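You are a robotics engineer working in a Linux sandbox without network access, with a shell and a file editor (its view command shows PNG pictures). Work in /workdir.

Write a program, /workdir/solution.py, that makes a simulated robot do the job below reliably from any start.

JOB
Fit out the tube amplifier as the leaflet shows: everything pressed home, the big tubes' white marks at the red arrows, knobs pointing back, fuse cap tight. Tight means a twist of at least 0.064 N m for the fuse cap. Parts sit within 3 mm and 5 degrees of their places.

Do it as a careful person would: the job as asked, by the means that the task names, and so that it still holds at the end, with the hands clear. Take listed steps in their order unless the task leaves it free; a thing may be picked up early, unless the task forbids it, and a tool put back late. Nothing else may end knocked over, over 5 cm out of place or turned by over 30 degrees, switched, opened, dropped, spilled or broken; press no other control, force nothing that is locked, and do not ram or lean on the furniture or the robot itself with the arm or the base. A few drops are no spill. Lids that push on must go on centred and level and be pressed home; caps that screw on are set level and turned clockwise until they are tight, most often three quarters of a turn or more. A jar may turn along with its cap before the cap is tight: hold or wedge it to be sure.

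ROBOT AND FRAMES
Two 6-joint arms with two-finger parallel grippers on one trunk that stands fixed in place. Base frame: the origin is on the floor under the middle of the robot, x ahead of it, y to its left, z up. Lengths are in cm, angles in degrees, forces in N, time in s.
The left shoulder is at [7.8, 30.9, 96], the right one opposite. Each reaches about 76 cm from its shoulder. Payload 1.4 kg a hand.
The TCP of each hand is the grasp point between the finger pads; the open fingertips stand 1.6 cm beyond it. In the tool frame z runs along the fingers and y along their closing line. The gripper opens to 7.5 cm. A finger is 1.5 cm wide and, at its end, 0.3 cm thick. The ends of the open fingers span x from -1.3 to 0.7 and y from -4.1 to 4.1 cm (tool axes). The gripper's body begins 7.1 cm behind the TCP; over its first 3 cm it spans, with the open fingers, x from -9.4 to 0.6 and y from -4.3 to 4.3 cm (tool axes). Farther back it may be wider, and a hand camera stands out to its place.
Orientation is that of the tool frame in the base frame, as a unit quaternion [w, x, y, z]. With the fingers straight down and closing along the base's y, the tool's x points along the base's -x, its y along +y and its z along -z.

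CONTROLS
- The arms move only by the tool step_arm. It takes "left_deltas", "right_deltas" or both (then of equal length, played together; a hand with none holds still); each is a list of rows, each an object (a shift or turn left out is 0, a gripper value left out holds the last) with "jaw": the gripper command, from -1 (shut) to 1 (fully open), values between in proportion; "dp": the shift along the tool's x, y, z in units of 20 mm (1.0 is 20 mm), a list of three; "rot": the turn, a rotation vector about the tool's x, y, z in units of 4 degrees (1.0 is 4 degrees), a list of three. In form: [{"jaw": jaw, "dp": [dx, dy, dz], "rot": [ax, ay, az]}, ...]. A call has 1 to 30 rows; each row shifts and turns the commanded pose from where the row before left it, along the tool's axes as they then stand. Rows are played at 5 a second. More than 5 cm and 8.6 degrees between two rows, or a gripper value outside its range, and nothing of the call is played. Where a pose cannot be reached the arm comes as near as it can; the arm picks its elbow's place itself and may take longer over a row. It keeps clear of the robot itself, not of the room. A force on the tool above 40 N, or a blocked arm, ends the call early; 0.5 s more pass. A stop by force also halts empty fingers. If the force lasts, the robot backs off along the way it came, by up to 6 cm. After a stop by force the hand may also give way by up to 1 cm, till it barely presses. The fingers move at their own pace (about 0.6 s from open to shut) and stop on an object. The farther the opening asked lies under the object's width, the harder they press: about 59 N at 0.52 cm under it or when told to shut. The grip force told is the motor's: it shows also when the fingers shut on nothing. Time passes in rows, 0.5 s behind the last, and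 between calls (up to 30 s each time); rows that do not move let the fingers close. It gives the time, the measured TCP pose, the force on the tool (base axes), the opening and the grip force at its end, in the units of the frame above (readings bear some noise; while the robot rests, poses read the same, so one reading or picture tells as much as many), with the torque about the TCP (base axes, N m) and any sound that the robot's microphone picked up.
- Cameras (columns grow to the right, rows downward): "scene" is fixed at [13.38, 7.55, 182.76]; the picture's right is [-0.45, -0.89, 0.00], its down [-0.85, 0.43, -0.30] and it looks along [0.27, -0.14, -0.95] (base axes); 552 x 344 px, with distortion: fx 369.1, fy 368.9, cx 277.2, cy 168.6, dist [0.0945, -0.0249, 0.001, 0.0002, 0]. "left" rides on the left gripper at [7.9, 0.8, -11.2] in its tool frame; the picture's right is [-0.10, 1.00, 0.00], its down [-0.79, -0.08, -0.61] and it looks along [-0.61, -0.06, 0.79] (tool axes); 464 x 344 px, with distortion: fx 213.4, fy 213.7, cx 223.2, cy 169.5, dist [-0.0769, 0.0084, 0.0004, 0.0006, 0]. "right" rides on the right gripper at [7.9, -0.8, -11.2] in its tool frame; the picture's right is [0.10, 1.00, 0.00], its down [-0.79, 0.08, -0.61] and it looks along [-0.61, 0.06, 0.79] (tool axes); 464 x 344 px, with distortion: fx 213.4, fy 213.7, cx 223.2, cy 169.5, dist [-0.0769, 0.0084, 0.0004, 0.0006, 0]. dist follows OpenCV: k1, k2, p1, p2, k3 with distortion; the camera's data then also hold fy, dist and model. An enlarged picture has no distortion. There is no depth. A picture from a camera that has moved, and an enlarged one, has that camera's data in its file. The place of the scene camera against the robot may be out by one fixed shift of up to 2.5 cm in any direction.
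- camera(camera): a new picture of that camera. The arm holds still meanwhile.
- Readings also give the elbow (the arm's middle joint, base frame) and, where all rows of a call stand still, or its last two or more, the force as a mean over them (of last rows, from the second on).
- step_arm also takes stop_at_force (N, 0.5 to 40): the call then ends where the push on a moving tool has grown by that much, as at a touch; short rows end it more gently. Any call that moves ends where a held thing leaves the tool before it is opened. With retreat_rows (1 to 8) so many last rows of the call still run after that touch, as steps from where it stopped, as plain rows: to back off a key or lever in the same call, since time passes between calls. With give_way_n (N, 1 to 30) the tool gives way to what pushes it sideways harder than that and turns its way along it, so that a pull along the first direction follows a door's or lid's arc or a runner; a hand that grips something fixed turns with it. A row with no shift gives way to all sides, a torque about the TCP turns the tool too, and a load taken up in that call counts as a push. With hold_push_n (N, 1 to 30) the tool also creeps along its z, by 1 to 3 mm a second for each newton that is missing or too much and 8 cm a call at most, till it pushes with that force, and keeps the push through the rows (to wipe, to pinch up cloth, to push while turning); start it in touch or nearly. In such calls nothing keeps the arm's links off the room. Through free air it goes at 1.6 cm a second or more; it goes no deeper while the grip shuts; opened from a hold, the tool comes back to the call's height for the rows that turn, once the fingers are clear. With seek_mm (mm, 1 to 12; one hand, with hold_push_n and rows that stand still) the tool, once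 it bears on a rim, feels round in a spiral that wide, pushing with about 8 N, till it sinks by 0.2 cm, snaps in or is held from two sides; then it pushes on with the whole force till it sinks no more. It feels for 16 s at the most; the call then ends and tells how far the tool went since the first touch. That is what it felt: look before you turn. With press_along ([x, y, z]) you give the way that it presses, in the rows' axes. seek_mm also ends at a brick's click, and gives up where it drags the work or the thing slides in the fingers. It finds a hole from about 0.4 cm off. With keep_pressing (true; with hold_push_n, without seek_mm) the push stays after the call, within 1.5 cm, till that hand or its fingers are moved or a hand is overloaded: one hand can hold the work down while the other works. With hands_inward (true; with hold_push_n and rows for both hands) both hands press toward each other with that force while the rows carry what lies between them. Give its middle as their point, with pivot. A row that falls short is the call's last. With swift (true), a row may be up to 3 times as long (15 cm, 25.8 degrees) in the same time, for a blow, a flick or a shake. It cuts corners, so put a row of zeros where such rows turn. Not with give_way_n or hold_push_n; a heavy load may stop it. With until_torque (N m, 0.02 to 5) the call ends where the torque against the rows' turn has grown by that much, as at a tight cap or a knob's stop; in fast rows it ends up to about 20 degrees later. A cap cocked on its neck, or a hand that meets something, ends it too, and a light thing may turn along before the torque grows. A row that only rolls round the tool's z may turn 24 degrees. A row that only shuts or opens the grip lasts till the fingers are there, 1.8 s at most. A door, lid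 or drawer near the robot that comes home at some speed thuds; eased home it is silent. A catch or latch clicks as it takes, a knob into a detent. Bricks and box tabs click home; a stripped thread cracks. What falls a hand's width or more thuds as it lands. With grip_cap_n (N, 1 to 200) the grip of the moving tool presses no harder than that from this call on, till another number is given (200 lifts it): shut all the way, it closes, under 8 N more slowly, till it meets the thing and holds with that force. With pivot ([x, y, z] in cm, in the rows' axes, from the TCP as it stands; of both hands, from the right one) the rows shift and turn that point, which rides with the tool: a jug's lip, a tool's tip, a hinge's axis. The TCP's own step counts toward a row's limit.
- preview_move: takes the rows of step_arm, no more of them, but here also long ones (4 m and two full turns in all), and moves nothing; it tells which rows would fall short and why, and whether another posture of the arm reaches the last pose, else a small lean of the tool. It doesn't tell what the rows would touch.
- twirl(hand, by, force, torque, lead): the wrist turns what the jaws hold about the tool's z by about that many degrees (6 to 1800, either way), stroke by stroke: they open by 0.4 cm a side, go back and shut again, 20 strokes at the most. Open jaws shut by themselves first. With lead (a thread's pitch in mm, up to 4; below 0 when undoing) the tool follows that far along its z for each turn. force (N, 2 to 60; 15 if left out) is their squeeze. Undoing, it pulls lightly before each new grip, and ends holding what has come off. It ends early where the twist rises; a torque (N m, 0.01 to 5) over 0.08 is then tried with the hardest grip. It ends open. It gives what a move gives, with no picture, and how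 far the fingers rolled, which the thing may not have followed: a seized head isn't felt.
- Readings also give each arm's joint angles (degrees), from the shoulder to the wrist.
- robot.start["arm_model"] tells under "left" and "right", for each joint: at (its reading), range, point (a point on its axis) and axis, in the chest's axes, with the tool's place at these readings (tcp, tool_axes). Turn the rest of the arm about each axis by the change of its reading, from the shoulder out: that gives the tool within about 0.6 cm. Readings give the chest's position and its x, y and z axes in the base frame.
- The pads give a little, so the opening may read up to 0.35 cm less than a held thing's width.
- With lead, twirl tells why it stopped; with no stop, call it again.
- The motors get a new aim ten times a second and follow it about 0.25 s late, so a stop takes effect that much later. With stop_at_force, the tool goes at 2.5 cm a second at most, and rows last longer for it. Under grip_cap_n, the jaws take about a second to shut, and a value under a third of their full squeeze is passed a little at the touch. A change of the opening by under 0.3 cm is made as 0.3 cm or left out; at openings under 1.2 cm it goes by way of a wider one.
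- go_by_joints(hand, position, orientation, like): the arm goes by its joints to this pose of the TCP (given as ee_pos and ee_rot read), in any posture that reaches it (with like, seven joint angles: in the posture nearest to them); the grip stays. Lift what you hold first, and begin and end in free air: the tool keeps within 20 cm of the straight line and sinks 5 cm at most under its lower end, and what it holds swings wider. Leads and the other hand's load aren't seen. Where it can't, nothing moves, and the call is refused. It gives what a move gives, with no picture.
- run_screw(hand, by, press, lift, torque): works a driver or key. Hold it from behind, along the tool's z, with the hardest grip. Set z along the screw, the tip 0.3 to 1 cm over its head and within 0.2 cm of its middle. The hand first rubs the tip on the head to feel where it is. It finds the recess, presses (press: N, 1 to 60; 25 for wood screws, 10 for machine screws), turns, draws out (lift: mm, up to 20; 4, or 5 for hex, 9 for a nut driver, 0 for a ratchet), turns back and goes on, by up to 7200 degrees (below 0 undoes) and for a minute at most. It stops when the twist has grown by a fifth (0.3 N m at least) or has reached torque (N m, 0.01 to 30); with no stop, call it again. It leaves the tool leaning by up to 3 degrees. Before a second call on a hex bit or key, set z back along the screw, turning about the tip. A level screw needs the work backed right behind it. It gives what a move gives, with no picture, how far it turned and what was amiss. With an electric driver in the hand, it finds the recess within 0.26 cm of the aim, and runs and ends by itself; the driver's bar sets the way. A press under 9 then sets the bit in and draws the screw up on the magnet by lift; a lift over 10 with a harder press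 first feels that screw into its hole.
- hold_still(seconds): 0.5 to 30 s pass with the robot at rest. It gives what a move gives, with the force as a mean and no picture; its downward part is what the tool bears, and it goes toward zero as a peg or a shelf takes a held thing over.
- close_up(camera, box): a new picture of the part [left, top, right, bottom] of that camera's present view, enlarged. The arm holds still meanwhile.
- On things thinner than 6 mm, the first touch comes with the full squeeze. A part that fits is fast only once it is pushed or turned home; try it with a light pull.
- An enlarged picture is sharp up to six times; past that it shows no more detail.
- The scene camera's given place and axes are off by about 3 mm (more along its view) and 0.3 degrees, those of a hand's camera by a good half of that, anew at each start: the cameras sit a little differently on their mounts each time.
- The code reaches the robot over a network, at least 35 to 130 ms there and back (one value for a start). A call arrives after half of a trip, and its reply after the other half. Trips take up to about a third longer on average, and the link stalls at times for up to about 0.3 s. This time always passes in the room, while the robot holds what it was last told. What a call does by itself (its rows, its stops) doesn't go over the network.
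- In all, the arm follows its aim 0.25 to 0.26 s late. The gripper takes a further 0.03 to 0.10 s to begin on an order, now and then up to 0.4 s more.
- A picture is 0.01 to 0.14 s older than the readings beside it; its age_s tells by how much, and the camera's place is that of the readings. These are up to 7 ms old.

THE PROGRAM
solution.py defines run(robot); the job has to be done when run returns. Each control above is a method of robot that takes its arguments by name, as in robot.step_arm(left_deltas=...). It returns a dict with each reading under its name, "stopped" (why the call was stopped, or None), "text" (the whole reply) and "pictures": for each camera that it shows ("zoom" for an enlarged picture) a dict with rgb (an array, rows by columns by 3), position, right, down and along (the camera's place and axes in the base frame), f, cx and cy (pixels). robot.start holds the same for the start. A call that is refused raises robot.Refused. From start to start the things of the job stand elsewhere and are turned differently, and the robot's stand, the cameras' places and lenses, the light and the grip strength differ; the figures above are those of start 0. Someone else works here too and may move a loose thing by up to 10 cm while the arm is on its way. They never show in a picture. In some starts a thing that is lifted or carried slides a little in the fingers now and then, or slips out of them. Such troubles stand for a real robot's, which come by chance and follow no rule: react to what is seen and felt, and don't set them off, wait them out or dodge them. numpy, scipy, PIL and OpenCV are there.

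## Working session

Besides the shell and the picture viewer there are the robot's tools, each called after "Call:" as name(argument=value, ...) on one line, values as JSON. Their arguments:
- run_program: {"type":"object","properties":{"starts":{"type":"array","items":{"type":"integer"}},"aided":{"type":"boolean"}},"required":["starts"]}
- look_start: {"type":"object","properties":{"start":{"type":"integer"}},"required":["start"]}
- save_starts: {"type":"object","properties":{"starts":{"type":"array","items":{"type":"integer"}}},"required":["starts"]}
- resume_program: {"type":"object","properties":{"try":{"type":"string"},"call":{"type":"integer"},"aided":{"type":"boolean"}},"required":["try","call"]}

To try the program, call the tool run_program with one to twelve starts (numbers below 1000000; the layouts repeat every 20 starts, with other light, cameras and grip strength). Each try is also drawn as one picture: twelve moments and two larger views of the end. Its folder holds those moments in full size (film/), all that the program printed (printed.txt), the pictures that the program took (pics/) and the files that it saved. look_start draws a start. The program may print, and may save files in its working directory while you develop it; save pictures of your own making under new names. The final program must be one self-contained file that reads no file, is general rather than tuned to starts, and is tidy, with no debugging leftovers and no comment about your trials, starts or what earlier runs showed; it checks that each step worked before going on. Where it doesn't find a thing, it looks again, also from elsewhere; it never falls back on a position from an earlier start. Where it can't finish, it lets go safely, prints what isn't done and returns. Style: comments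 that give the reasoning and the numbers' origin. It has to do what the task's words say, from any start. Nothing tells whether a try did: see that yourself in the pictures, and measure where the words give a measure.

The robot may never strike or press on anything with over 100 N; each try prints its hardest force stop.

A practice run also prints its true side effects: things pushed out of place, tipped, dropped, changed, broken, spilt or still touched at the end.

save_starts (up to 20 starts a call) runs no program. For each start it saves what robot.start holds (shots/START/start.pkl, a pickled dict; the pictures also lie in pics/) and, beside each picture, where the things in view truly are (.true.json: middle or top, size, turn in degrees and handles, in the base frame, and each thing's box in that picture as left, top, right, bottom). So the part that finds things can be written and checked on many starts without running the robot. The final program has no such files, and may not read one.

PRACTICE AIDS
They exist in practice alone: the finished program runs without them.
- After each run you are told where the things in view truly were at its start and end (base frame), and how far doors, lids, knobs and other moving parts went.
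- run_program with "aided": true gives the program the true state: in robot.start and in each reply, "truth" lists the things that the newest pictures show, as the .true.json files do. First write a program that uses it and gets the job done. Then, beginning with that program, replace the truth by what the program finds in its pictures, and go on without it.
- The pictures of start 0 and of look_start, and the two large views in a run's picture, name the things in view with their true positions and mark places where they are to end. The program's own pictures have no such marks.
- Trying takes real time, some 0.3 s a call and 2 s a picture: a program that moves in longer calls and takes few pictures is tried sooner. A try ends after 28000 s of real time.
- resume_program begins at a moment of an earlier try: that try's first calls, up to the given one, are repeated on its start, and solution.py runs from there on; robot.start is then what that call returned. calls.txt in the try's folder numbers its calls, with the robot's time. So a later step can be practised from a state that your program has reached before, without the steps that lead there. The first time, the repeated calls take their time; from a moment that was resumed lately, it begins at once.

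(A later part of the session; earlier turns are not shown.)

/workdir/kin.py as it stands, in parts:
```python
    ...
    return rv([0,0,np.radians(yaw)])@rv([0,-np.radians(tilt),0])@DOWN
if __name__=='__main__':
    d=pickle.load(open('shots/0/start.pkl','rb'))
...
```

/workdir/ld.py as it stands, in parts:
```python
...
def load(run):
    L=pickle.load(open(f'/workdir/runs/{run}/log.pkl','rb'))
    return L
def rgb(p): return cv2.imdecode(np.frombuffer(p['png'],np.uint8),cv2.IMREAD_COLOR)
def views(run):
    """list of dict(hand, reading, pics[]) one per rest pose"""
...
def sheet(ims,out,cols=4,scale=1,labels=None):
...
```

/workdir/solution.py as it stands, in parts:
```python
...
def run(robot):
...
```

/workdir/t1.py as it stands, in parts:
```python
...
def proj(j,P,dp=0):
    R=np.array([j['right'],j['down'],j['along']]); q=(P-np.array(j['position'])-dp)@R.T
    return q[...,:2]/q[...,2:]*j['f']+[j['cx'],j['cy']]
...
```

View /workdir/v/a.png

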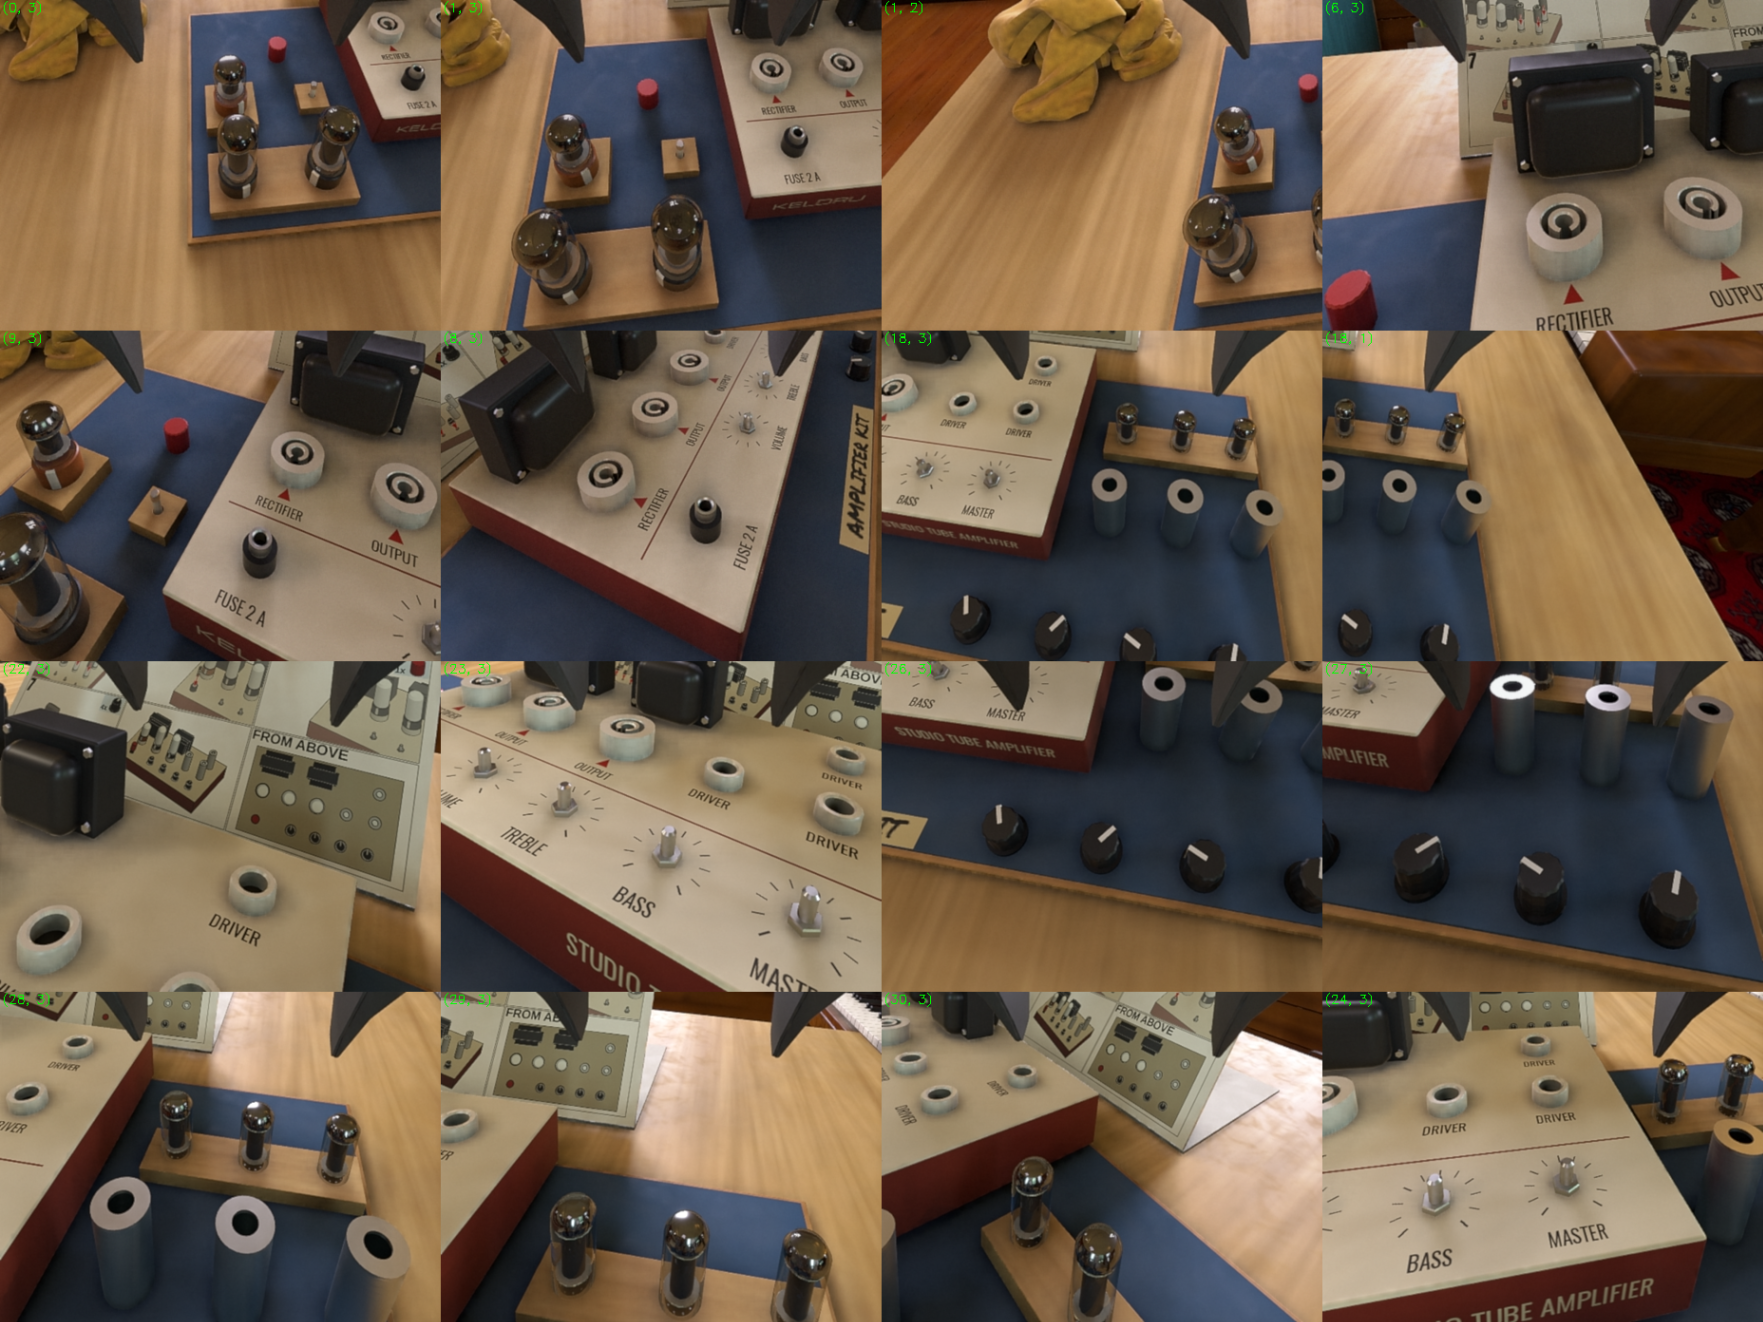

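```bash
cd /workdir; mkdir -p src; cat > src/a_geom.py <<'E'
import cv2
import numpy as np
from scipy.spatial.transform import Rotation

UP = np.array([0.0, 0.0, 1.0])


# ------------------------------------------------------------------ poses
# A pose is a 4x4 matrix; lengths are in cm, angles in radians unless a name or comment says degrees.

def turn(vector):
    return cv2.Rodrigues(np.asarray(vector, float))[0]


def turn_z(degrees):
    return turn([0.0, 0.0, np.radians(degrees)])


def turn_vector(matrix):
    return Rotation.from_matrix(matrix).as_rotvec()


def pose(rotation=None, position=(0.0, 0.0, 0.0)):
    T = np.eye(4)
    if rotation is not None:
        T[:3, :3] = rotation
    T[:3, 3] = position
    return T


def inverse(T):
    return pose(T[:3, :3].T, -T[:3, :3].T @ T[:3, 3])


def apply(T, points):
    return np.asarray(points, float) @ T[:3, :3].T + T[:3, 3]


def moved(T, step):
    """T shifted by step[:3] and turned about its own origin by step[3:], both in the outer frame's axes."""
    return pose(turn(step[3:]) @ T[:3, :3], T[:3, 3] + step[:3])


def gap(T, U):
    """The step that takes U to T."""
    return np.r_[T[:3, 3] - U[:3, 3], turn_vector(T[:3, :3] @ U[:3, :3].T)]


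def unit(v):
    return v / np.maximum(np.linalg.norm(v, axis=-1, keepdims=True), 1e-12)


def wrap(degrees):
    return (degrees + 180.0) % 360.0 - 180.0
E
cat > src/b_edges.py <<'E'


# ------------------------------------------------------------------ pictures and edge fitting

class Shot:
    """One picture with its lens. Where the camera stood is kept apart, since that is what gets fitted."""

    def __init__(self, picture):
        self.rgb = np.ascontiguousarray(picture["rgb"]).astype(np.float32)
        self.f = np.array([picture["f"], picture.get("fy", picture["f"])], float)
        self.centre = np.array([picture["cx"], picture["cy"]], float)
        self.dist = np.asarray(picture.get("dist", np.zeros(5)), float)
        axes = np.array([picture["right"], picture["down"], picture["along"]], float).T
        self.told = pose(Rotation.from_matrix(axes).as_matrix(), picture["position"])
        self.size = np.array(self.rgb.shape[1::-1])

    def pixels(self, seen):
        """Pixels of points given in the camera's frame."""
        xy = seen[..., :2] / np.maximum(seen[..., 2:], 0.5)
        if self.dist.any():
            k1, k2, p1, p2, k3 = self.dist
            x, y = xy[..., 0], xy[..., 1]
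            r2 = np.minimum(x * x + y * y, 2.5)      # the lens polynomial folds back outside the picture
            k = 1 + r2 * (k1 + r2 * (k2 + r2 * k3))
            xy = np.stack([x * k + 2 * p1 * x * y + p2 * (r2 + 2 * x * x),
                           y * k + 2 * p2 * x * y + p1 * (r2 + 2 * y * y)], -1)
        return xy * self.f + self.centre

    def holds(self, pixels, margin=3):
        return ((pixels >= margin) & (pixels <= self.size - 1 - margin)).all(-1)

    def sample(self, pixels):
        grid = pixels.reshape(len(pixels), -1, 2).astype(np.float32)
        values = cv2.remap(self.rgb, grid, None, cv2.INTER_LINEAR, borderMode=cv2.BORDER_REPLICATE)
        return values.reshape(pixels.shape[:-1] + (3,))


# What an edge looks like from its left to its right, going along it: any step in colour, a dark or a light
# line, a step to the darker or the lighter, or a step away from the mat's blue or the paint's red.
STEP, DARK_LINE, LIGHT_LINE, DARKER, LIGHTER, LESS_BLUE, LESS_RED = range(7)


class Edges:
    """Sample points on edges: place, direction, look, width (for lines), weight and the side they face."""

    def __init__(self, points=(), along=(), look=STEP, width=0.0, weight=1.0, facing=(0, 0, 0)):
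        self.points = np.reshape(points, (-1, 3)).astype(float)
        count = len(self.points)
        self.along = np.broadcast_to(np.reshape(along, (-1, 3)), (count, 3))
        self.facing = np.broadcast_to(np.reshape(facing, (-1, 3)), (count, 3))
        self.look, self.width, self.weight = (np.broadcast_to(v, count) for v in (look, width, weight))

    def fields(self):
        return self.points, self.along, self.look, self.width, self.weight, self.facing

    def __getitem__(self, keep):
        return Edges(*(field[keep] for field in self.fields()))

    def __len__(self):
        return len(self.points)

    def placed(self, T):
        R = T[:3, :3]
        return Edges(apply(T, self.points), self.along @ R.T, self.look, self.width, self.weight, self.facing @ R.T)


def joined(pieces):
    return Edges(*(np.concatenate(field) for field in zip(*(piece.fields() for piece in pieces))))


def line(a, b, pitch=0.5, **style):
    a, b = np.asarray(a, float), np.asarray(b, float)
    count = max(1, round(np.linalg.norm(b - a) / pitch))
    return Edges(a + np.outer((np.arange(count) + 0.5) / count, b - a), unit(b - a), **style)


def circle(centre, radius, count=16, side=0, **style):
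    """A level circle, anticlockwise from above. side=1: seen only on the near side, as at a cylinder's foot."""
    angle = (np.arange(count) + 0.5) * 2 * np.pi / count
    out = np.stack([np.cos(angle), np.sin(angle), 0 * angle], 1)
    return Edges(np.asarray(centre, float) + radius * out, np.cross(UP, out), facing=side * out, **style)


def edge_response(shot, at, normal, look, width, reach):
    """How well each place within reach (pixels) across an edge fits that edge's look."""
    pad = 6
    across = np.arange(-reach - pad, reach + pad + 1, dtype=np.float32)
    tangent = normal[:, ::-1] * [1, -1]
    grid = (at[:, None, None] + across[:, None, None] * normal[:, None, None]
            + np.array([-1.5, 0, 1.5])[:, None] * tangent[:, None, None])
    colour = shot.sample(grid).mean(2)
    level = colour.mean(2)
    scale = 25 + cv2.blur(level, (5, 1))       # contrast is taken against the local brightness, for sun and shade

    def filtered(values, kernel):
        return cv2.filter2D(values, -1, np.float32([kernel]))

    slope = filtered(colour, [-0.25, -0.75, 0, 0.75, 0.25]) / scale[..., None]
    red, green, blue = np.moveaxis(slope, 2, 0)
    response = np.select([look[:, None] == kind for kind in (DARKER, LIGHTER, LESS_BLUE, LESS_RED)],
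                         [-slope.mean(2), slope.mean(2), red - blue, green + blue - red], np.linalg.norm(slope, axis=2) / 1.7)
    lines = (look == DARK_LINE) | (look == LIGHT_LINE)
    sigmas = np.clip(np.round(width * 0.45), 1, 3)
    for sigma in np.unique(sigmas[lines]):
        rows = lines & (sigmas == sigma)
        x = np.arange(-pad, pad + 1) / sigma
        kernel = (x * x - 1) * np.exp(-x * x / 2)
        kernel -= kernel.mean()
        sign = np.where(look[rows] == DARK_LINE, 1, -1)[:, None]
        response[rows] = sign * filtered(level[rows], 3 * kernel / np.abs(kernel).sum()) / scale[rows]
    return response[:, pad:-pad]


def edge_candidates(response, count=3, floor=0.035):
    """Offsets (sub-pixel) and strengths of the strongest peaks in each row."""
    before, here, after = response[:, :-2], response[:, 1:-1], response[:, 2:]
    peak = np.where((here >= before) & (here > after) & (here > floor), here, 0)
    best = np.argsort(-peak, axis=1)[:, :count]
    a, b, c, strength = (np.take_along_axis(v, best, 1) for v in (before, here, after, peak))
    offset = best + 1 - response.shape[1] // 2 + 0.5 * (a - c) / np.minimum(a - 2 * b + c, -1e-6)
    strength = np.where(strength > 0.3 * strength[:, :1], strength, 0)
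    return np.where(strength > 0, offset, 1e4), strength


def project_edges(shot, edges):
    """For edges in the camera's frame: pixels, the normals to their right, and line widths in pixels."""
    at = shot.pixels(edges.points)
    tangent = unit(shot.pixels(edges.points + 0.01 * edges.along) - at)
    return at, tangent[:, ::-1] * [-1, 1], edges.width * shot.f[0] / np.maximum(edges.points[:, 2], 1)


class Fit:
    """Outcome of fit_edges: the parameters, their information matrix, and the share of samples that agree."""

    def __init__(self, x, information, share, hits):
        self.x, self.information, self.share, self.hits = x, information, share, hits

    def spread(self):
        return np.sqrt(np.diag(np.linalg.inv(self.information)))


def fit_edges(shots, model, x, prior_x, prior_information, reaches=(8, 4, 3)):
    """Fits parameters x so that model(x), edges in the camera's frame, lies on the pictures' edges.

    model(x, chosen) returns the edges and a token for the samples that are in view; with that token passed
    back it returns the same samples, which keeps the differences for the Jacobian consistent.
    Each sample keeps a few candidate edges and follows the nearest, under a Tukey weight.
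    """
    x = np.array(x, float)
    information, share, hits = prior_information, 0.0, 0
    for reach in reaches:
        edges, chosen = model(x, None)
        nudged = [model(x + 1e-4 * e, chosen)[0].points for e in np.eye(len(x))]
        rows = []
        for shot in shots:
            at, normal, width = project_edges(shot, edges)
            keep = shot.holds(at) & (edges.points[:, 2] > 3)
            if keep.any():
                at, normal = at[keep], normal[keep]
                slope = np.stack([((shot.pixels(p[keep]) - at) * normal).sum(1) / 1e-4 for p in nudged], 1)
                found = edge_candidates(edge_response(shot, at, normal, edges.look[keep], width[keep], reach + 1))
                rows.append((slope, *found, edges.weight[keep]))
        if not rows:
            return Fit(x, prior_information, 0.0, 0)
        slope, offset, strength, weight = (np.concatenate(v) for v in zip(*rows))
        step = np.zeros(len(x))
        for limit in np.geomspace(reach + 1, max(1.2, reach / 3), 8):
            miss = offset - (slope @ step)[:, None]
            nearest = np.argmin(np.abs(miss), 1)[:, None]
            miss, power = (np.take_along_axis(v, nearest, 1)[:, 0] for v in (miss, strength))
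            # One sample is good to about 0.6 px, allowing for errors that neighbours share.
            w = weight * np.minimum(power / 0.12, 1) * np.clip(1 - (miss / limit) ** 2, 0, 1) ** 2 / 0.6 ** 2
            information = prior_information + slope.T @ (w[:, None] * slope)
            step += np.linalg.solve(information, slope.T @ (w * miss) + prior_information @ (prior_x - x - step))
        x += step
        agree = np.abs(miss) < 1.0
        share, hits = float(np.average(agree, weights=weight)), int(agree.sum())
    return Fit(x, information, share, hits)
E
cat > t2.py <<'E'
exec(open('src/a_geom.py').read()); exec(open('src/b_edges.py').read())
from ld import *
OCT=[(0,13),(0,6.5),(0,0)]; NOV=[(0,-6.5),(0,-12.5),(6,-12.5)]; POT=[(-6.6,y) for y in(4.5,-1,-6.5,-12)]
PAR=dict(lx=-4.1,px=-6.6,ta=-1.8,tb=-2.6,tw=0.4,fx=-10.,bx=10.,sy=17.,bz=-5.2,mf=-16.2,mb=10.2,my=34.2,oh=1.5,orr=1.7,oi=1.05,nh=0.7,nr=1.1,ni=0.68)
def kit(p):
    g={}
    g['line']=line((p['lx'],-16,0),(p['lx'],16,0),look=DARK_LINE,width=0.1)
    t=[]
    for _,y in POT:
        for a in np.radians(np.linspace(-135,135,11)):
            d=np.array([np.cos(a),np.sin(a),0]); t.append(Edges(np.array([p['px'],y,0])+1.55*d,d,look=DARK_LINE,width=0.07))
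    g['ticks']=joined(t)
    t=[]
    for _,y in OCT:
        A,B,C=(p['ta'],y,0),(p['tb'],y+p['tw'],0),(p['tb'],y-p['tw'],0)
        t+=[line(A,B,0.45,look=LIGHTER),line(B,C,0.4,look=LIGHTER),line(C,A,0.45,look=LIGHTER)]
    g['tri']=joined(t)
    fx,bx,sy=p['fx'],p['bx'],p['sy']
    g['front']=line((fx,-sy,0),(fx,sy,0),look=DARKER)
    g['left']=line((fx,sy,0),(bx,sy,0),look=STEP)
    g['left']=line((bx,sy,0),(fx,sy,0),look=DARKER)
    g['right']=line((fx,-sy,0),(bx,-sy,0),look=DARKER)
    bz,mf,mb,my=p['bz'],p['mf'],p['mb'],p['my']
    g['matf']=line((mf,my,bz),(mf,-my,bz),0.8,look=LESS_BLUE)
    g['matr']=line((mf,-my,bz),(mb,-my,bz),0.8,look=LESS_BLUE)
    g['matl']=line((mb,my,bz),(mf,my,bz),0.8,look=LESS_BLUE)
    g['matb']=joined([line((mb,-my,bz),(mb,-18,bz),0.8,look=LESS_BLUE),line((mb,18,bz),(mb,my,bz),0.8,look=LESS_BLUE)])
    g['front']=line((fx,sy,0),(fx,-sy,0),look=DARKER)
    g['octi']=joined([circle((x,y,p['oh']),p['oi'],12,look=LIGHTER) for x,y in OCT])
    g['novi']=joined([circle((x,y,p['nh']),p['ni'],10,look=LIGHTER) for x,y in NOV])
    return g
def handfree(Q):
    x,y=Q[:,0]/Q[:,2],Q[:,1]/Q[:,2]
    return (y<-0.14)|((np.abs(x-0.0)<0.24)&(y<0.3))|(np.abs(x)>0.3+(y+0.14)*1.2)
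def blocked(eye,P):
    b=np.zeros(len(P),bool)
    for lo,hi in [((-9.9,-16.9,-5.2),(9.9,16.9,-0.1)),((4.3,6.8,0),(10,15.2,6.4)),((4.3,-3.5,0),(10,3.5,5.2))]:
        d=P-eye; t0=(np.array(lo)-eye)/d; t1=(np.array(hi)-eye)/d
        a=np.minimum(t0,t1).max(1); c=np.maximum(t0,t1).min(1); b|=(a<c)&(a<0.995)&(c>0)
    return b
def mk(E,T0):
    def model(x,ch):
        T=moved(T0,x); Ti=inverse(T)
        if ch is None:
            Q=apply(Ti,E.points); ch=(Q[:,2]>3)&handfree(Q)&~blocked(T[:3,3],E.points)
        return E[ch].placed(Ti),ch
    return model
def coarse(shot,E,T0,rng=30):
    """best camera turn, from each sample's response across its edge"""
    e,_=mk(E,T0)(np.zeros(6),None); at,n,w=project_edges(shot,e); k=shot.holds(at); e=e[k]; at,n,w=at[k],n[k],w[k]
    R=60
    resp=np.clip(edge_response(shot,at,n,e.look,w,R),0,0.2); resp=cv2.dilate(resp.astype(np.float32),np.ones((1,3))); resp=cv2.blur(resp,(3,1))
    J=np.stack([((shot.pixels(e.points@turn(1e-4*a))-at)*n).sum(1)/1e-4 for a in np.eye(3)]+[((shot.pixels(e.points-1e-4*UP)-at)*n).sum(1)/1e-4],1)
    g=np.radians(np.arange(-7,7.1,0.5)); G=np.stack(np.meshgrid(g,g,np.radians(np.arange(-5,5.1,1)),[-1,0,1]),-1).reshape(-1,4)
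    idx=np.clip(np.round(G@J.T+R).astype(int),0,2*R)
    sc=resp[np.arange(len(at)),idx].mean(1); b=G[sc.argmax()]
    return T0@pose(turn(b[:3]),(0,0,b[3]))
def draw(shot,E,T,scale=1):
    im=cv2.resize(shot.rgb.astype(np.uint8),None,fx=scale,fy=scale,interpolation=cv2.INTER_CUBIC)
    Q=apply(inverse(T),E.points); k=Q[:,2]>2
    for u in shot.pixels(Q[k]):
        u=(u+0.5)*scale-0.5
        if abs(u).max()<5000: cv2.circle(im,(int(u[0]*8),int(u[1]*8)),5,(0,255,0),-1,cv2.LINE_AA,3)
    return im
KIT=pose(None,(58,0,80.6))
PI=np.diag(1/np.array([1,1,1,.08,.08,.08])**2)
if __name__=='__main__':
  import time
  E=joined(kit(PAR).values()); out={}
  for run in('005_start0','005_start6','005_start10'):
    V,_=views(run); ims=[]
    for i,v in enumerate(V[:-1]):
        S=[Shot(p) for p in v['pics']]; T0=inverse(KIT)@S[0].told; t=time.time()
        T1=coarse(S[0],E,T0); f=fit_edges(S[:1],mk(E,T1),np.zeros(6),gap(T0,T1),PI,(6,4)); T1=moved(T1,f.x)
        f=fit_edges(S,mk(E,T1),np.zeros(6),gap(T0,T1),PI,(5,3,3)); T=moved(T1,f.x); g=gap(T,T0)
        print(run[-2:],i,np.round(g[:3],2),np.round(np.degrees(g[3:]),1),round(f.share,2),f.hits,np.round(f.spread()[:3].max(),3),round(time.time()-t,1))
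        out[run,i]=(T,f.share); ims.append(draw(S[0],E,T)[::-1,::-1])
    sheet(ims[::2],f'v/{run}.png',4,0.9)
  pickle.dump(out,open('v/fits.pkl','wb'))
E
python3 t2.py
```

```text
t0 0 [-0.39  0.25  0.43] [ 0.8 -1.4 -1.7] 0.95 945 0.027 0.2
t0 1 [-0.22  0.28  0.12] [ 0.5 -1.6 -1.9] 0.92 1015 0.018 0.1
t0 2 [0.02 0.18 0.02] [ 0.6 -1.8 -1.7] 0.9 1104 0.015 0.2
t0 3 [0.11 0.14 0.19] [ 1.3 -2.1 -1.3] 0.85 534 0.016 0.1
t0 4 [0.   0.05 0.2 ] [ 1.3 -2.3 -1.5] 0.81 565 0.013 0.1
t0 5 [0.25 0.24 0.12] [ 1.  -2.1 -1.6] 0.75 413 0.017 0.1
t0 6 [-0.18  0.24  0.22] [ 1.3 -1.3 -1.8] 0.85 358 0.014 0.1
t0 7 [ 0.22 -0.19  0.39] [ 1.  -2.7 -1.6] 0.9 1031 0.013 0.1
t0 8 [ 0.3  -0.02  0.22] [ 0.5 -2.1 -1.8] 0.94 1014 0.015 0.1
t0 9 [-0.41  0.34  0.06] [ 0.5 -1.3 -1.9] 0.89 588 0.015 0.1
t0 10 [ 0.37 -0.45  0.36] [ 0.2 -1.4 -1.9] 0.97 868 0.021 0.1
t0 11 [ 0.19 -0.17  0.07] [-0.  -1.5 -2.3] 0.94 1023 0.017 0.1
t0 12 [ 0.21 -0.22  0.09] [ 0.1 -1.6 -2.1] 0.94 1018 0.017 0.1
t0 13 [ 0.25 -0.24  0.18] [ 0.4 -1.8 -2.1] 0.95 1058 0.015 0.1
t0 14 [ 0.24 -0.28  0.18] [ 0.4 -1.9 -2.1] 0.94 1052 0.015 0.1
t0 15 [-0.25  0.3   0.1 ] [ 0.4 -0.8 -1.8] 0.92 640 0.016 0.1
t0 16 [0.16 0.08 0.33] [ 0.9 -1.2 -1.7] 0.91 1135 0.023 0.1
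t0 17 [0.25 0.3  0.65] [ 1.2  1.5 -2.1] 0.93 1019 0.025 0.1
t0 18 [0.39 0.1  0.53] [ 0.9  1.7 -2.1] 0.93 1117 0.019 0.2
t0 19 [ 0.33 -0.17  0.35] [ 0.6  2.  -1.7] 0.94 1310 0.014 0.2
t0 20 [ 0.16 -0.22  0.1 ] [ 0.6  2.3 -1.4] 0.94 641 0.015 0.1
t0 21 [0.07 0.   0.07] [ 0.7  2.4 -1. ] 0.86 649 0.01 0.1
t0 22 [0.01 0.03 0.03] [ 1.2  1.7 -0.9] 0.84 275 0.016 0.0
t0 23 [ 0.36 -0.26  0.26] [ 0.6  2.7 -1.3] 0.8 844 0.012 0.1
t0 24 [ 0.46 -0.02  0.32] [ 0.7  1.7 -1.1] 0.77 594 0.015 0.1
t0 25 [-0.05  0.01  0.15] [ 0.6  2.2 -1.5] 0.9 879 0.01 0.1
t0 26 [0.71 0.17 0.65] [ 0.7  2.3 -1.8] 0.9 589 0.022 0.1
t0 27 [0.19 0.19 0.49] [ 1.6  2.  -1.4] 0.77 411 0.027 0.1
t0 28 [0.3  0.35 0.35] [ 1.3  1.7 -1.4] 0.83 449 0.017 0.1
t0 29 [ 0.22  0.5  -0.01] [ 1.5  1.3 -1.2] 0.82 226 0.033 0.0
t0 30 [-0.06  0.4   0.07] [ 1.7  2.2 -1.2] 0.8 693 0.016 0.1
t0 31 [ 0.46 -0.12  0.12] [ 1.2  0.9 -1.4] 0.91 146 0.047 0.0
t6 0 [ 0.45 -0.47  1.21] [-0.2  3.3  2.7] 0.95 864 0.036 0.2
t6 1 [ 0.32 -0.27  0.87] [0.3 2.9 2.6] 0.94 1038 0.02 0.2
t6 2 [0.1  0.07 0.48] [0.7 2.8 2.4] 0.91 1142 0.015 0.2
t6 3 [-0.12  0.2   0.13] [0.4 3.4 2.1] 0.87 661 0.013 0.1
t6 4 [-0.17  0.    0.09] [-0.   3.7  1.7] 0.59 475 0.01 0.1
t6 5 [-0.11  0.32  0.06] [0.4 3.4 1.7] 0.77 489 0.011 0.1
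t6 6 [ 0.09 -0.03  0.14] [-0.4  3.   1.4] 0.84 378 0.012 0.1
t6 7 [-0.41 -0.11  0.17] [0.  4.3 1.7] 0.91 1046 0.012 0.1
t6 8 [-0.19  0.18  0.4 ] [0.6 3.6 2.3] 0.93 1038 0.014 0.1
t6 9 [0.51 0.17 0.4 ] [0.4 2.2 2.2] 0.89 582 0.016 0.1
t6 10 [0.05 0.58 0.22] [1.4 2.8 2.5] 0.97 902 0.023 0.1
t6 11 [ 0.01 -0.05  0.51] [1.  2.5 2.1] 0.94 981 0.015 0.1
t6 12 [-0.03  0.02  0.41] [0.9 2.5 2.1] 0.95 983 0.015 0.1
t6 13 [-0.52  0.42 -1.01] [1.3 6.1 1.9] 0.62 592 0.018 0.1
t6 14 [-0.75  0.21 -0.13] [0.5 2.7 2.1] 0.95 944 0.014 0.1
t6 15 [0.26 0.34 0.09] [0.2 1.4 2.1] 0.93 513 0.016 0.1
t6 16 [0.36 0.38 0.82] [0.5 2.9 2.1] 0.41 543 0.042 0.1
t6 17 [ 0.38 -0.37  0.94] [ 2.7  3.2 -1.1] 0.9 981 0.036 0.1
t6 18 [ 0.32 -0.56  0.79] [ 2.1  3.4 -1. ] 0.92 1157 0.019 0.1
t6 19 [ 0.37 -0.95  0.46] [ 1.1  3.9 -0.4] 0.94 1346 0.014 0.2
t6 20 [ 0.31 -1.19 -0.04] [0.7 4.  0.3] 0.93 741 0.013 0.1
t6 21 [ 0.11 -0.88 -0.09] [0.8 3.9 0.6] 0.87 685 0.01 0.1
t6 22 [ 0.03 -0.81 -0.11] [1.3 3.4 0.8] 0.82 301 0.015 0.0
t6 23 [ 0.41 -1.18  0.27] [0.6 4.8 0.3] 0.83 850 0.01 0.1
t6 24 [ 0.26 -0.75  0.48] [1.2 4.1 0.2] 0.79 637 0.014 0.1
t6 25 [ 0.21 -0.76 -0.06] [ 1.3  3.6 -0.3] 0.87 854 0.011 0.1
t6 26 [ 0.77 -0.55  0.99] [ 2.1  4.2 -1. ] 0.9 605 0.022 0.1
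t6 27 [ 0.13 -0.26  0.86] [ 2.3  3.9 -0.3] 0.77 414 0.029 0.1
t6 28 [ 0.19 -0.32  0.42] [ 2.1  3.3 -0. ] 0.81 455 0.018 0.1
t6 29 [ 0.07 -0.15  0.06] [2.  3.1 0.2] 0.81 252 0.029 0.0
t6 30 [ 0.08 -0.32 -0.17] [2.4 3.2 0.2] 0.79 741 0.015 0.1
t6 31 [ 0.15 -0.56  0.18] [ 2.3  3.  -0.1] 0.92 165 0.034 0.0
10 0 [-0.34  0.06  0.78] [-0.2  0.1  0.3] 0.92 915 0.028 0.1
10 1 [-0.21  0.23  0.44] [-0.5  0.   0.1] 0.89 1001 0.019 0.1
10 2 [-0.1   0.3   0.24] [-0.3  0.2  0. ] 0.88 1119 0.015 0.2
10 3 [-0.1   0.39  0.15] [ 0.1  0.3 -0. ] 0.81 546 0.015 0.1
10 4 [-0.19  0.2   0.22] [ 0.   0.3 -0.4] 0.76 553 0.012 0.1
10 5 [-0.1   0.44  0.19] [ 0.2  0.4 -0.2] 0.71 416 0.015 0.1
10 6 [-0.26  0.14  0.25] [-0.1  0.5 -0.6] 0.83 355 0.014 0.1
10 7 [-0.07  0.12  0.22] [ 0.1  0.1 -0.3] 0.85 996 0.012 0.1
10 8 [0.01 0.35 0.26] [-0.1  0.1  0. ] 0.9 998 0.015 0.1
10 9 [-0.2   0.28  0.29] [-0.6 -0.  -0.1] 0.87 580 0.016 0.1
10 10 [0.29 0.23 0.28] [0.  0.4 0.3] 0.95 838 0.023 0.1
10 11 [0.01 0.07 0.31] [-0.2  0.3 -0.2] 0.91 991 0.017 0.1
10 12 [0.   0.09 0.25] [-0.2  0.2 -0.1] 0.92 981 0.018 0.1
10 13 [0.   0.1  0.28] [-0.   0.1 -0.2] 0.92 1013 0.016 0.1
10 14 [-0.    0.07  0.19] [ 0.   0.1 -0.1] 0.89 983 0.015 0.1
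10 15 [-0.13  0.27  0.27] [-0.6  0.2  0. ] 0.91 629 0.016 0.1
10 16 [0.01 0.29 0.4 ] [-0.1  0.6 -0.1] 0.9 1157 0.023 0.1
10 17 [-0.5  -0.46  0.55] [-0.6 -2.1  2.4] 0.88 1018 0.027 0.1
10 18 [-0.34 -0.51  0.19] [-0.1 -2.2  2.6] 0.86 1058 0.017 0.1
10 19 [-0.06 -0.39  0.14] [-0.1 -2.3  2.5] 0.88 1172 0.016 0.1
10 20 [ 0.04 -0.4   0.34] [-1.  -2.5  1.9] 0.88 569 0.017 0.1
10 21 [-0.03 -0.32  0.36] [-1.1 -2.5  2.2] 0.69 462 0.013 0.1
10 22 [-0.3  -0.39  0.36] [-1.3 -2.4  2.3] 0.75 217 0.017 0.0
10 23 [-0.04 -0.44  0.39] [-0.8 -1.8  2.2] 0.79 848 0.012 0.1
10 24 [-0.56 -0.23  0.36] [-0.5 -1.1  2.7] 0.74 595 0.017 0.1
10 25 [ 0.23 -0.01  0.32] [-0.3 -2.9  2.7] 0.83 826 0.011 0.1
10 26 [-0.08 -0.46  0.35] [ 0.7 -1.   2.9] 0.88 642 0.02 0.1
10 27 [-0.4  -0.32  0.79] [-0.6 -1.   2.7] 0.69 426 0.025 0.1
10 28 [-0.37 -0.36  0.17] [-0.9 -2.2  2.7] 0.78 449 0.026 0.1
10 29 [-0.47 -0.16  0.29] [-1.8 -2.1  2.1] 0.73 201 0.034 0.0
10 30 [ 0.08 -0.27  0.44] [-1.5 -3.   2.4] 0.77 658 0.017 0.1
10 31 [-0.81 -0.36  0.23] [-1.  -1.3  2.2] 0.88 140 0.039 0.0/workdir/t2.py:38: RuntimeWarning: divide by zero encountered in divide
  d=P-eye; t0=(np.array(lo)-eye)/d; t1=(np.array(hi)-eye)/d
```

```bash
cd /workdir; cat > t3.py <<'E'
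from t2 import *
import warnings; warnings.simplefilter('ignore')
F=pickle.load(open('v/fits.pkl','rb'))
ALL=[]
for run in('005_start0','005_start6','005_start10'):
    V,_=views(run)
    for i,v in enumerate(V[:-1]):
        if F[run,i][1]>0.7: ALL.append((run,i,[Shot(p) for p in v['pics']],F[run,i][0]))
def ortho(x0,x1,y0,y1,z,S,sel=None,maxd=40):
    xs=x1-(np.arange(int((x1-x0)*S))+.5)/S; ys=y1-(np.arange(int((y1-y0)*S))+.5)/S
    P=np.stack(np.broadcast_arrays(xs[:,None],ys[None,:],z),-1); acc=np.zeros(P.shape); W=np.zeros(P.shape[:2])+1e-9
    for run,i,Sh,T in ALL:
        if sel and not sel(run,i): continue
        Q=apply(inverse(T),P); ok=((Q[...,2]>3)&handfree(Q.reshape(-1,3)).reshape(W.shape))&~blocked(T[:3,3],P.reshape(-1,3)).reshape(W.shape)
        for s in Sh[1:]:
            uv=s.pixels(Q); m=ok&s.holds(uv)
            if m.any():
                w=m*(20/np.linalg.norm(Q,axis=-1))**4; acc+=s.sample(uv)*w[...,None]; W+=w
    im=(acc/W[...,None]*1.3).clip(0,255).astype(np.uint8)
    for x in range(int(np.ceil(x0)),int(x1)+1):
        cv2.putText(im,str(x),(0,int((x1-x)*S)+4),0,0.35,(0,255,0))
        for y in range(int(np.ceil(y0)),int(y1)+1): cv2.circle(im,(int((y1-y)*S),int((x1-x)*S)),1,(0,255,0),-1)
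    for y in range(int(np.ceil(y0)),int(y1)+1,2): cv2.putText(im,str(y),(int((y1-y)*S)-6,10),0,0.35,(0,255,0))
    return im
if __name__=='__main__':
    sheet([ortho(-17.5,11.5,16,36,z,24) for z in(-5.2,-3.6)]+[ortho(-17.5,11.5,-36,-16,z,24) for z in(-3.9,)],'v/a.png',3)
E
python3 t3.py
```

```text
(no output)
```

View /workdir/v/a.png

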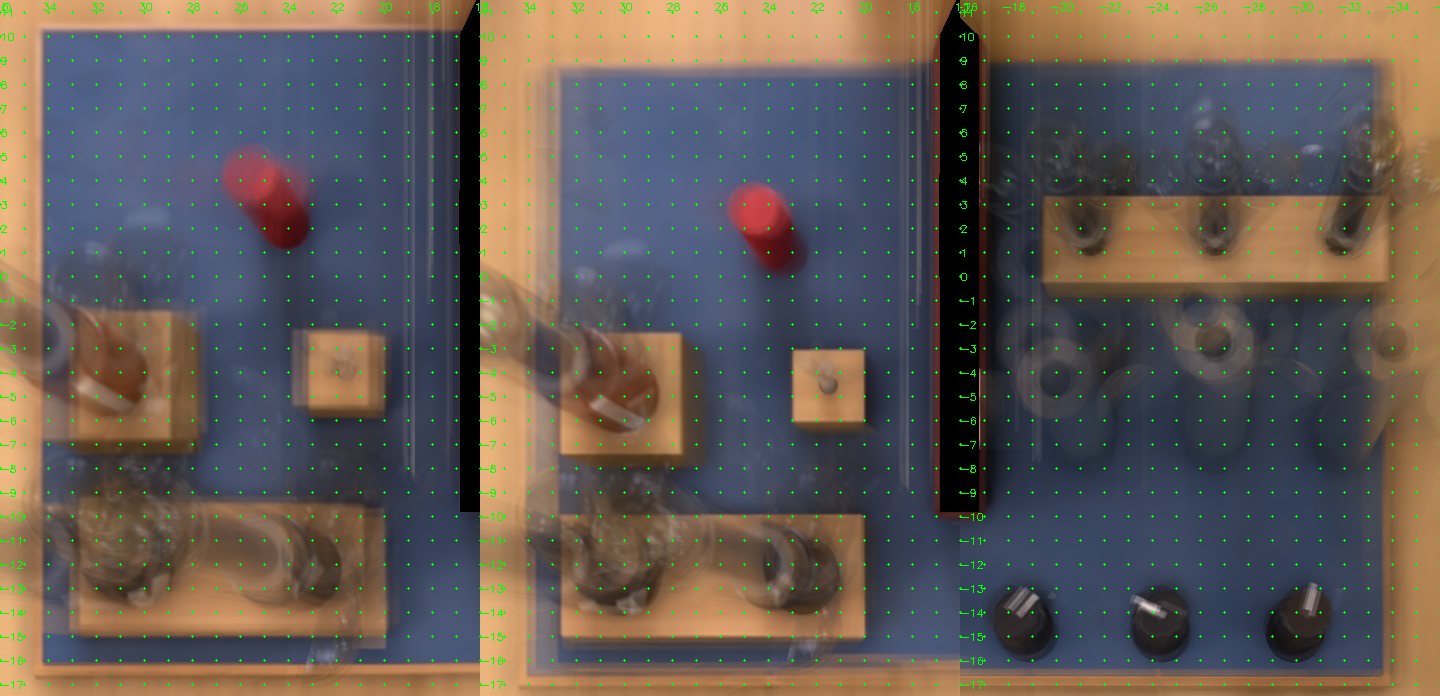

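```bash
cd /workdir; cat > t4.py <<'E'
from t3 import *
PAR.update(oo=1.7,ox=0.,oy=6.5,nx=0.,ny=-6.5,ny2=-12.5,nx3=6.,py0=4.5,pdy=-5.5,fhx=-6.6,fhy=13.,fhh=2.6,fho=0.62,fhi=0.35,fhr=0.9,
  s1z=-3.7,s1a=-15.,s1b=-10.,s1c=20.,s1d=32.5,s2a=-7.5,s2b=-2.5,s2c=27.5,s2d=32.5,s3z=-3.6,s3a=-6.,s3b=-3.,s3c=20.,s3d=23.,s4z=-4.,s4a=-.3,s4b=3.3,s4c=-34.,s4d=-19.4,
  cf=-10.,cy=17.,ez=0.,lz=0.)
def rect(a,b,c,d,z,pitch,**k):
    C=[(a,c,z),(b,c,z),(b,d,z),(a,d,z)]
    return [line(C[i],C[(i+1)%4],pitch,**k) for i in range(4)]
def kit(p):
    OCT=[(p['ox'],p['oy']*k) for k in(2,1,0)]; NOV=[(p['nx'],p['ny']),(p['nx'],p['ny2']),(p['nx3'],p['ny2'])]; POT=[(p['px'],p['py0']+p['pdy']*k) for k in range(4)]
    def L(a,b,n,**k): return line(a,b,np.linalg.norm(np.subtract(a,b))/n,**k)
    def R(a,b,c,d,z,n,m,**k):
        C=[(a,c,z),(b,c,z),(b,d,z),(a,d,z)]
        return joined([L(C[i],C[(i+1)%4],(n,m)[i%2],**k) for i in range(4)])
    g={}
    g['line']=L((p['lx'],-16,0),(p['lx'],16,0),60,look=DARK_LINE,width=0.1)
    a=np.radians(np.linspace(-135,135,11)); d=np.stack([np.cos(a),np.sin(a),0*a],1)
    g['ticks']=joined([Edges(np.array([x,y,0])+1.55*d,d,look=DARK_LINE,width=0.07) for x,y in POT])
    t=[]
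    for _,y in OCT:
        A,B,C=(p['ta'],y,0),(p['tb'],y+p['tw'],0),(p['tb'],y-p['tw'],0)
        t+=[L(A,B,2,look=LIGHTER),L(B,C,2,look=LIGHTER),L(C,A,2,look=LIGHTER)]
    g['tri']=joined(t)
    fx,bx,sy,ez=p['fx'],p['bx'],p['sy'],p['ez']
    g['front']=L((fx,sy,ez),(fx,-sy,ez),60,look=DARKER)
    g['left']=L((bx,sy,ez),(fx,sy,ez),35,look=DARKER)
    g['right']=L((fx,-sy,ez),(bx,-sy,ez),35,look=DARKER)
    bz,mf,mb,my=p['bz'],p['mf'],p['mb'],p['my']
    g['matf']=L((mf,my,bz),(mf,-my,bz),80,look=LESS_BLUE)
    g['matr']=L((mf,-my,bz),(mb,-my,bz),30,look=LESS_BLUE)
    g['matl']=L((mb,my,bz),(mf,my,bz),30,look=LESS_BLUE)
    g['matb']=joined([L((mb,-my,bz),(mb,-18,bz),20,look=LESS_BLUE),L((mb,18,bz),(mb,my,bz),20,look=LESS_BLUE)])
    g['octi']=joined([circle((x,y,p['oh']),p['oi'],12,look=LIGHTER) for x,y in OCT])
    g['octo']=joined([circle((x,y,p['oh']),p['oo'],16) for x,y in OCT])
    g['novi']=joined([circle((x,y,p['nh']),p['ni'],10,look=LIGHTER) for x,y in NOV])
    g['novo']=joined([circle((x,y,p['nh']),p['nr'],10) for x,y in NOV])
    g['fhi']=circle((p['fhx'],p['fhy'],p['fhh']),p['fhi'],8,look=LIGHTER)
    g['fhb']=circle((p['fhx'],p['fhy'],0),p['fhr'],12,look=LIGHTER,side=1)
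    g['s1']=R(p['s1a'],p['s1b'],p['s1c'],p['s1d'],p['s1z'],8,16)
    g['s2']=R(p['s2a'],p['s2b'],p['s2c'],p['s2d'],p['s1z'],8,8)
    g['s3']=R(p['s3a'],p['s3b'],p['s3c'],p['s3d'],p['s3z'],5,5)
    g['s4']=R(p['s4a'],p['s4b'],p['s4c'],p['s4d'],p['s4z'],6,20)
    cf,cy=p['cf'],p['cy']
    g['foot']=joined([L((cf,-cy,bz),(cf,cy,bz),40,look=LESS_RED,facing=(-1,0,0)).placed(np.eye(4)),L((cf,cy,bz),(10,cy,bz),20,look=STEP,facing=(0,1,0)),L((10,-cy,bz),(cf,-cy,bz),20,look=STEP,facing=(0,-1,0))])
    g['foot'].look=np.zeros(len(g['foot']),int)
    return g
FIX={'lx','py0','pdy','bx','lz','orr'}
if __name__=='__main__':
  names=[k for k in PAR if k not in FIX]; p0=np.array([PAR[k] for k in names])
  for it in range(3):
    par=dict(PAR,**dict(zip(names,p0))); G=kit(par); E=joined(G.values())
    D=np.stack([(joined(kit(dict(par,**{k:par[k]+1e-3})).values()).points-E.points)/1e-3 for k in names],-1)
    H=np.eye(len(names))/0.3**2; b=np.zeros(len(names)); n=len(names)
    for a,(run,i,S,T0) in enumerate(ALL):
        def model(x,ch):
            T=moved(T0,x[:6]); Ti=inverse(T)
            if ch is None:
                Q=apply(Ti,E.points); ch=(Q[:,2]>3)&handfree(Q)&~blocked(T[:3,3],E.points)&(((T[:3,3]-E.points)*E.facing).sum(1)>=0)
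            e=E[ch]; e.points=e.points+D[ch]@x[6:]
            return e.placed(Ti),ch
        sig=[0.05,0.015,0.01][it]
        P=np.diag(np.r_[np.diag(PI),np.ones(n)/sig**2])
        f=fit_edges(S[1:],model,np.zeros(6+n),np.zeros(6+n),P,[(6,4),(4,3),(3,3)][it])
        I=f.information; M=I[6:,6:]-I[6:,:6]@np.linalg.solve(I[:6,:6],I[:6,6:])
        H+=M-np.eye(n)/sig**2; b+=M@f.x[6:]; ALL[a]=(run,i,S,moved(T0,f.x[:6]))
    p0=p0+np.linalg.solve(H,b); sd=np.sqrt(np.diag(np.linalg.inv(H)))
  print(' '.join(f'{k}={v:.3f}({s:.3f})' for k,v,s in zip(names,p0,sd)))
  pickle.dump((dict(PAR,**dict(zip(names,p0))),{(r,i):T for r,i,_,T in ALL}),open('v/ba.pkl','wb'))
  E=joined(kit(dict(PAR,**dict(zip(names,p0)))).values())
  pick=[('005_start10',9,3),('005_start10',24,3),('005_start10',1,3),('005_start10',28,3)]
  sheet([draw(S[j],E,T,1.9)[::-1,::-1] for r,i,j in pick for rr,ii,S,T in ALL if (rr,ii)==(r,i)],'v/a.png',2)
E
python3 t4.py
```

```text
px=-6.600(0.001) ta=-1.773(0.006) tb=-2.612(0.002) tw=0.380(0.003) fx=-9.999(0.001) sy=16.995(0.003) bz=-5.062(0.004) mf=-16.093(0.002) mb=10.087(0.006) my=34.076(0.007) oh=1.483(0.001) oi=1.007(0.001) nh=0.817(0.002) nr=0.799(0.003) ni=0.647(0.001) oo=1.707(0.001) ox=-0.001(0.001) oy=6.498(0.001) nx=-0.009(0.002) ny=-6.500(0.002) ny2=-12.504(0.002) nx3=5.987(0.003) fhx=-6.602(0.002) fhy=13.001(0.003) fhh=2.128(0.004) fho=0.620(0.300) fhi=0.307(0.001) fhr=0.865(0.002) s1z=-3.428(0.004) s1a=-15.010(0.003) s1b=-9.980(0.003) s1c=19.975(0.004) s1d=32.513(0.008) s2a=-7.493(0.004) s2b=-2.467(0.004) s2c=27.486(0.006) s2d=32.519(0.008) s3z=-3.802(0.007) s3a=-6.007(0.004) s3b=-2.981(0.004) s3c=19.978(0.004) s3d=23.006(0.005) s4z=-3.815(0.005) s4a=-0.308(0.004) s4b=3.295(0.005) s4c=-33.773(0.007) s4d=-19.489(0.004) cf=-9.594(0.300) cy=16.783(0.008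) ez=-0.079(0.001)
```

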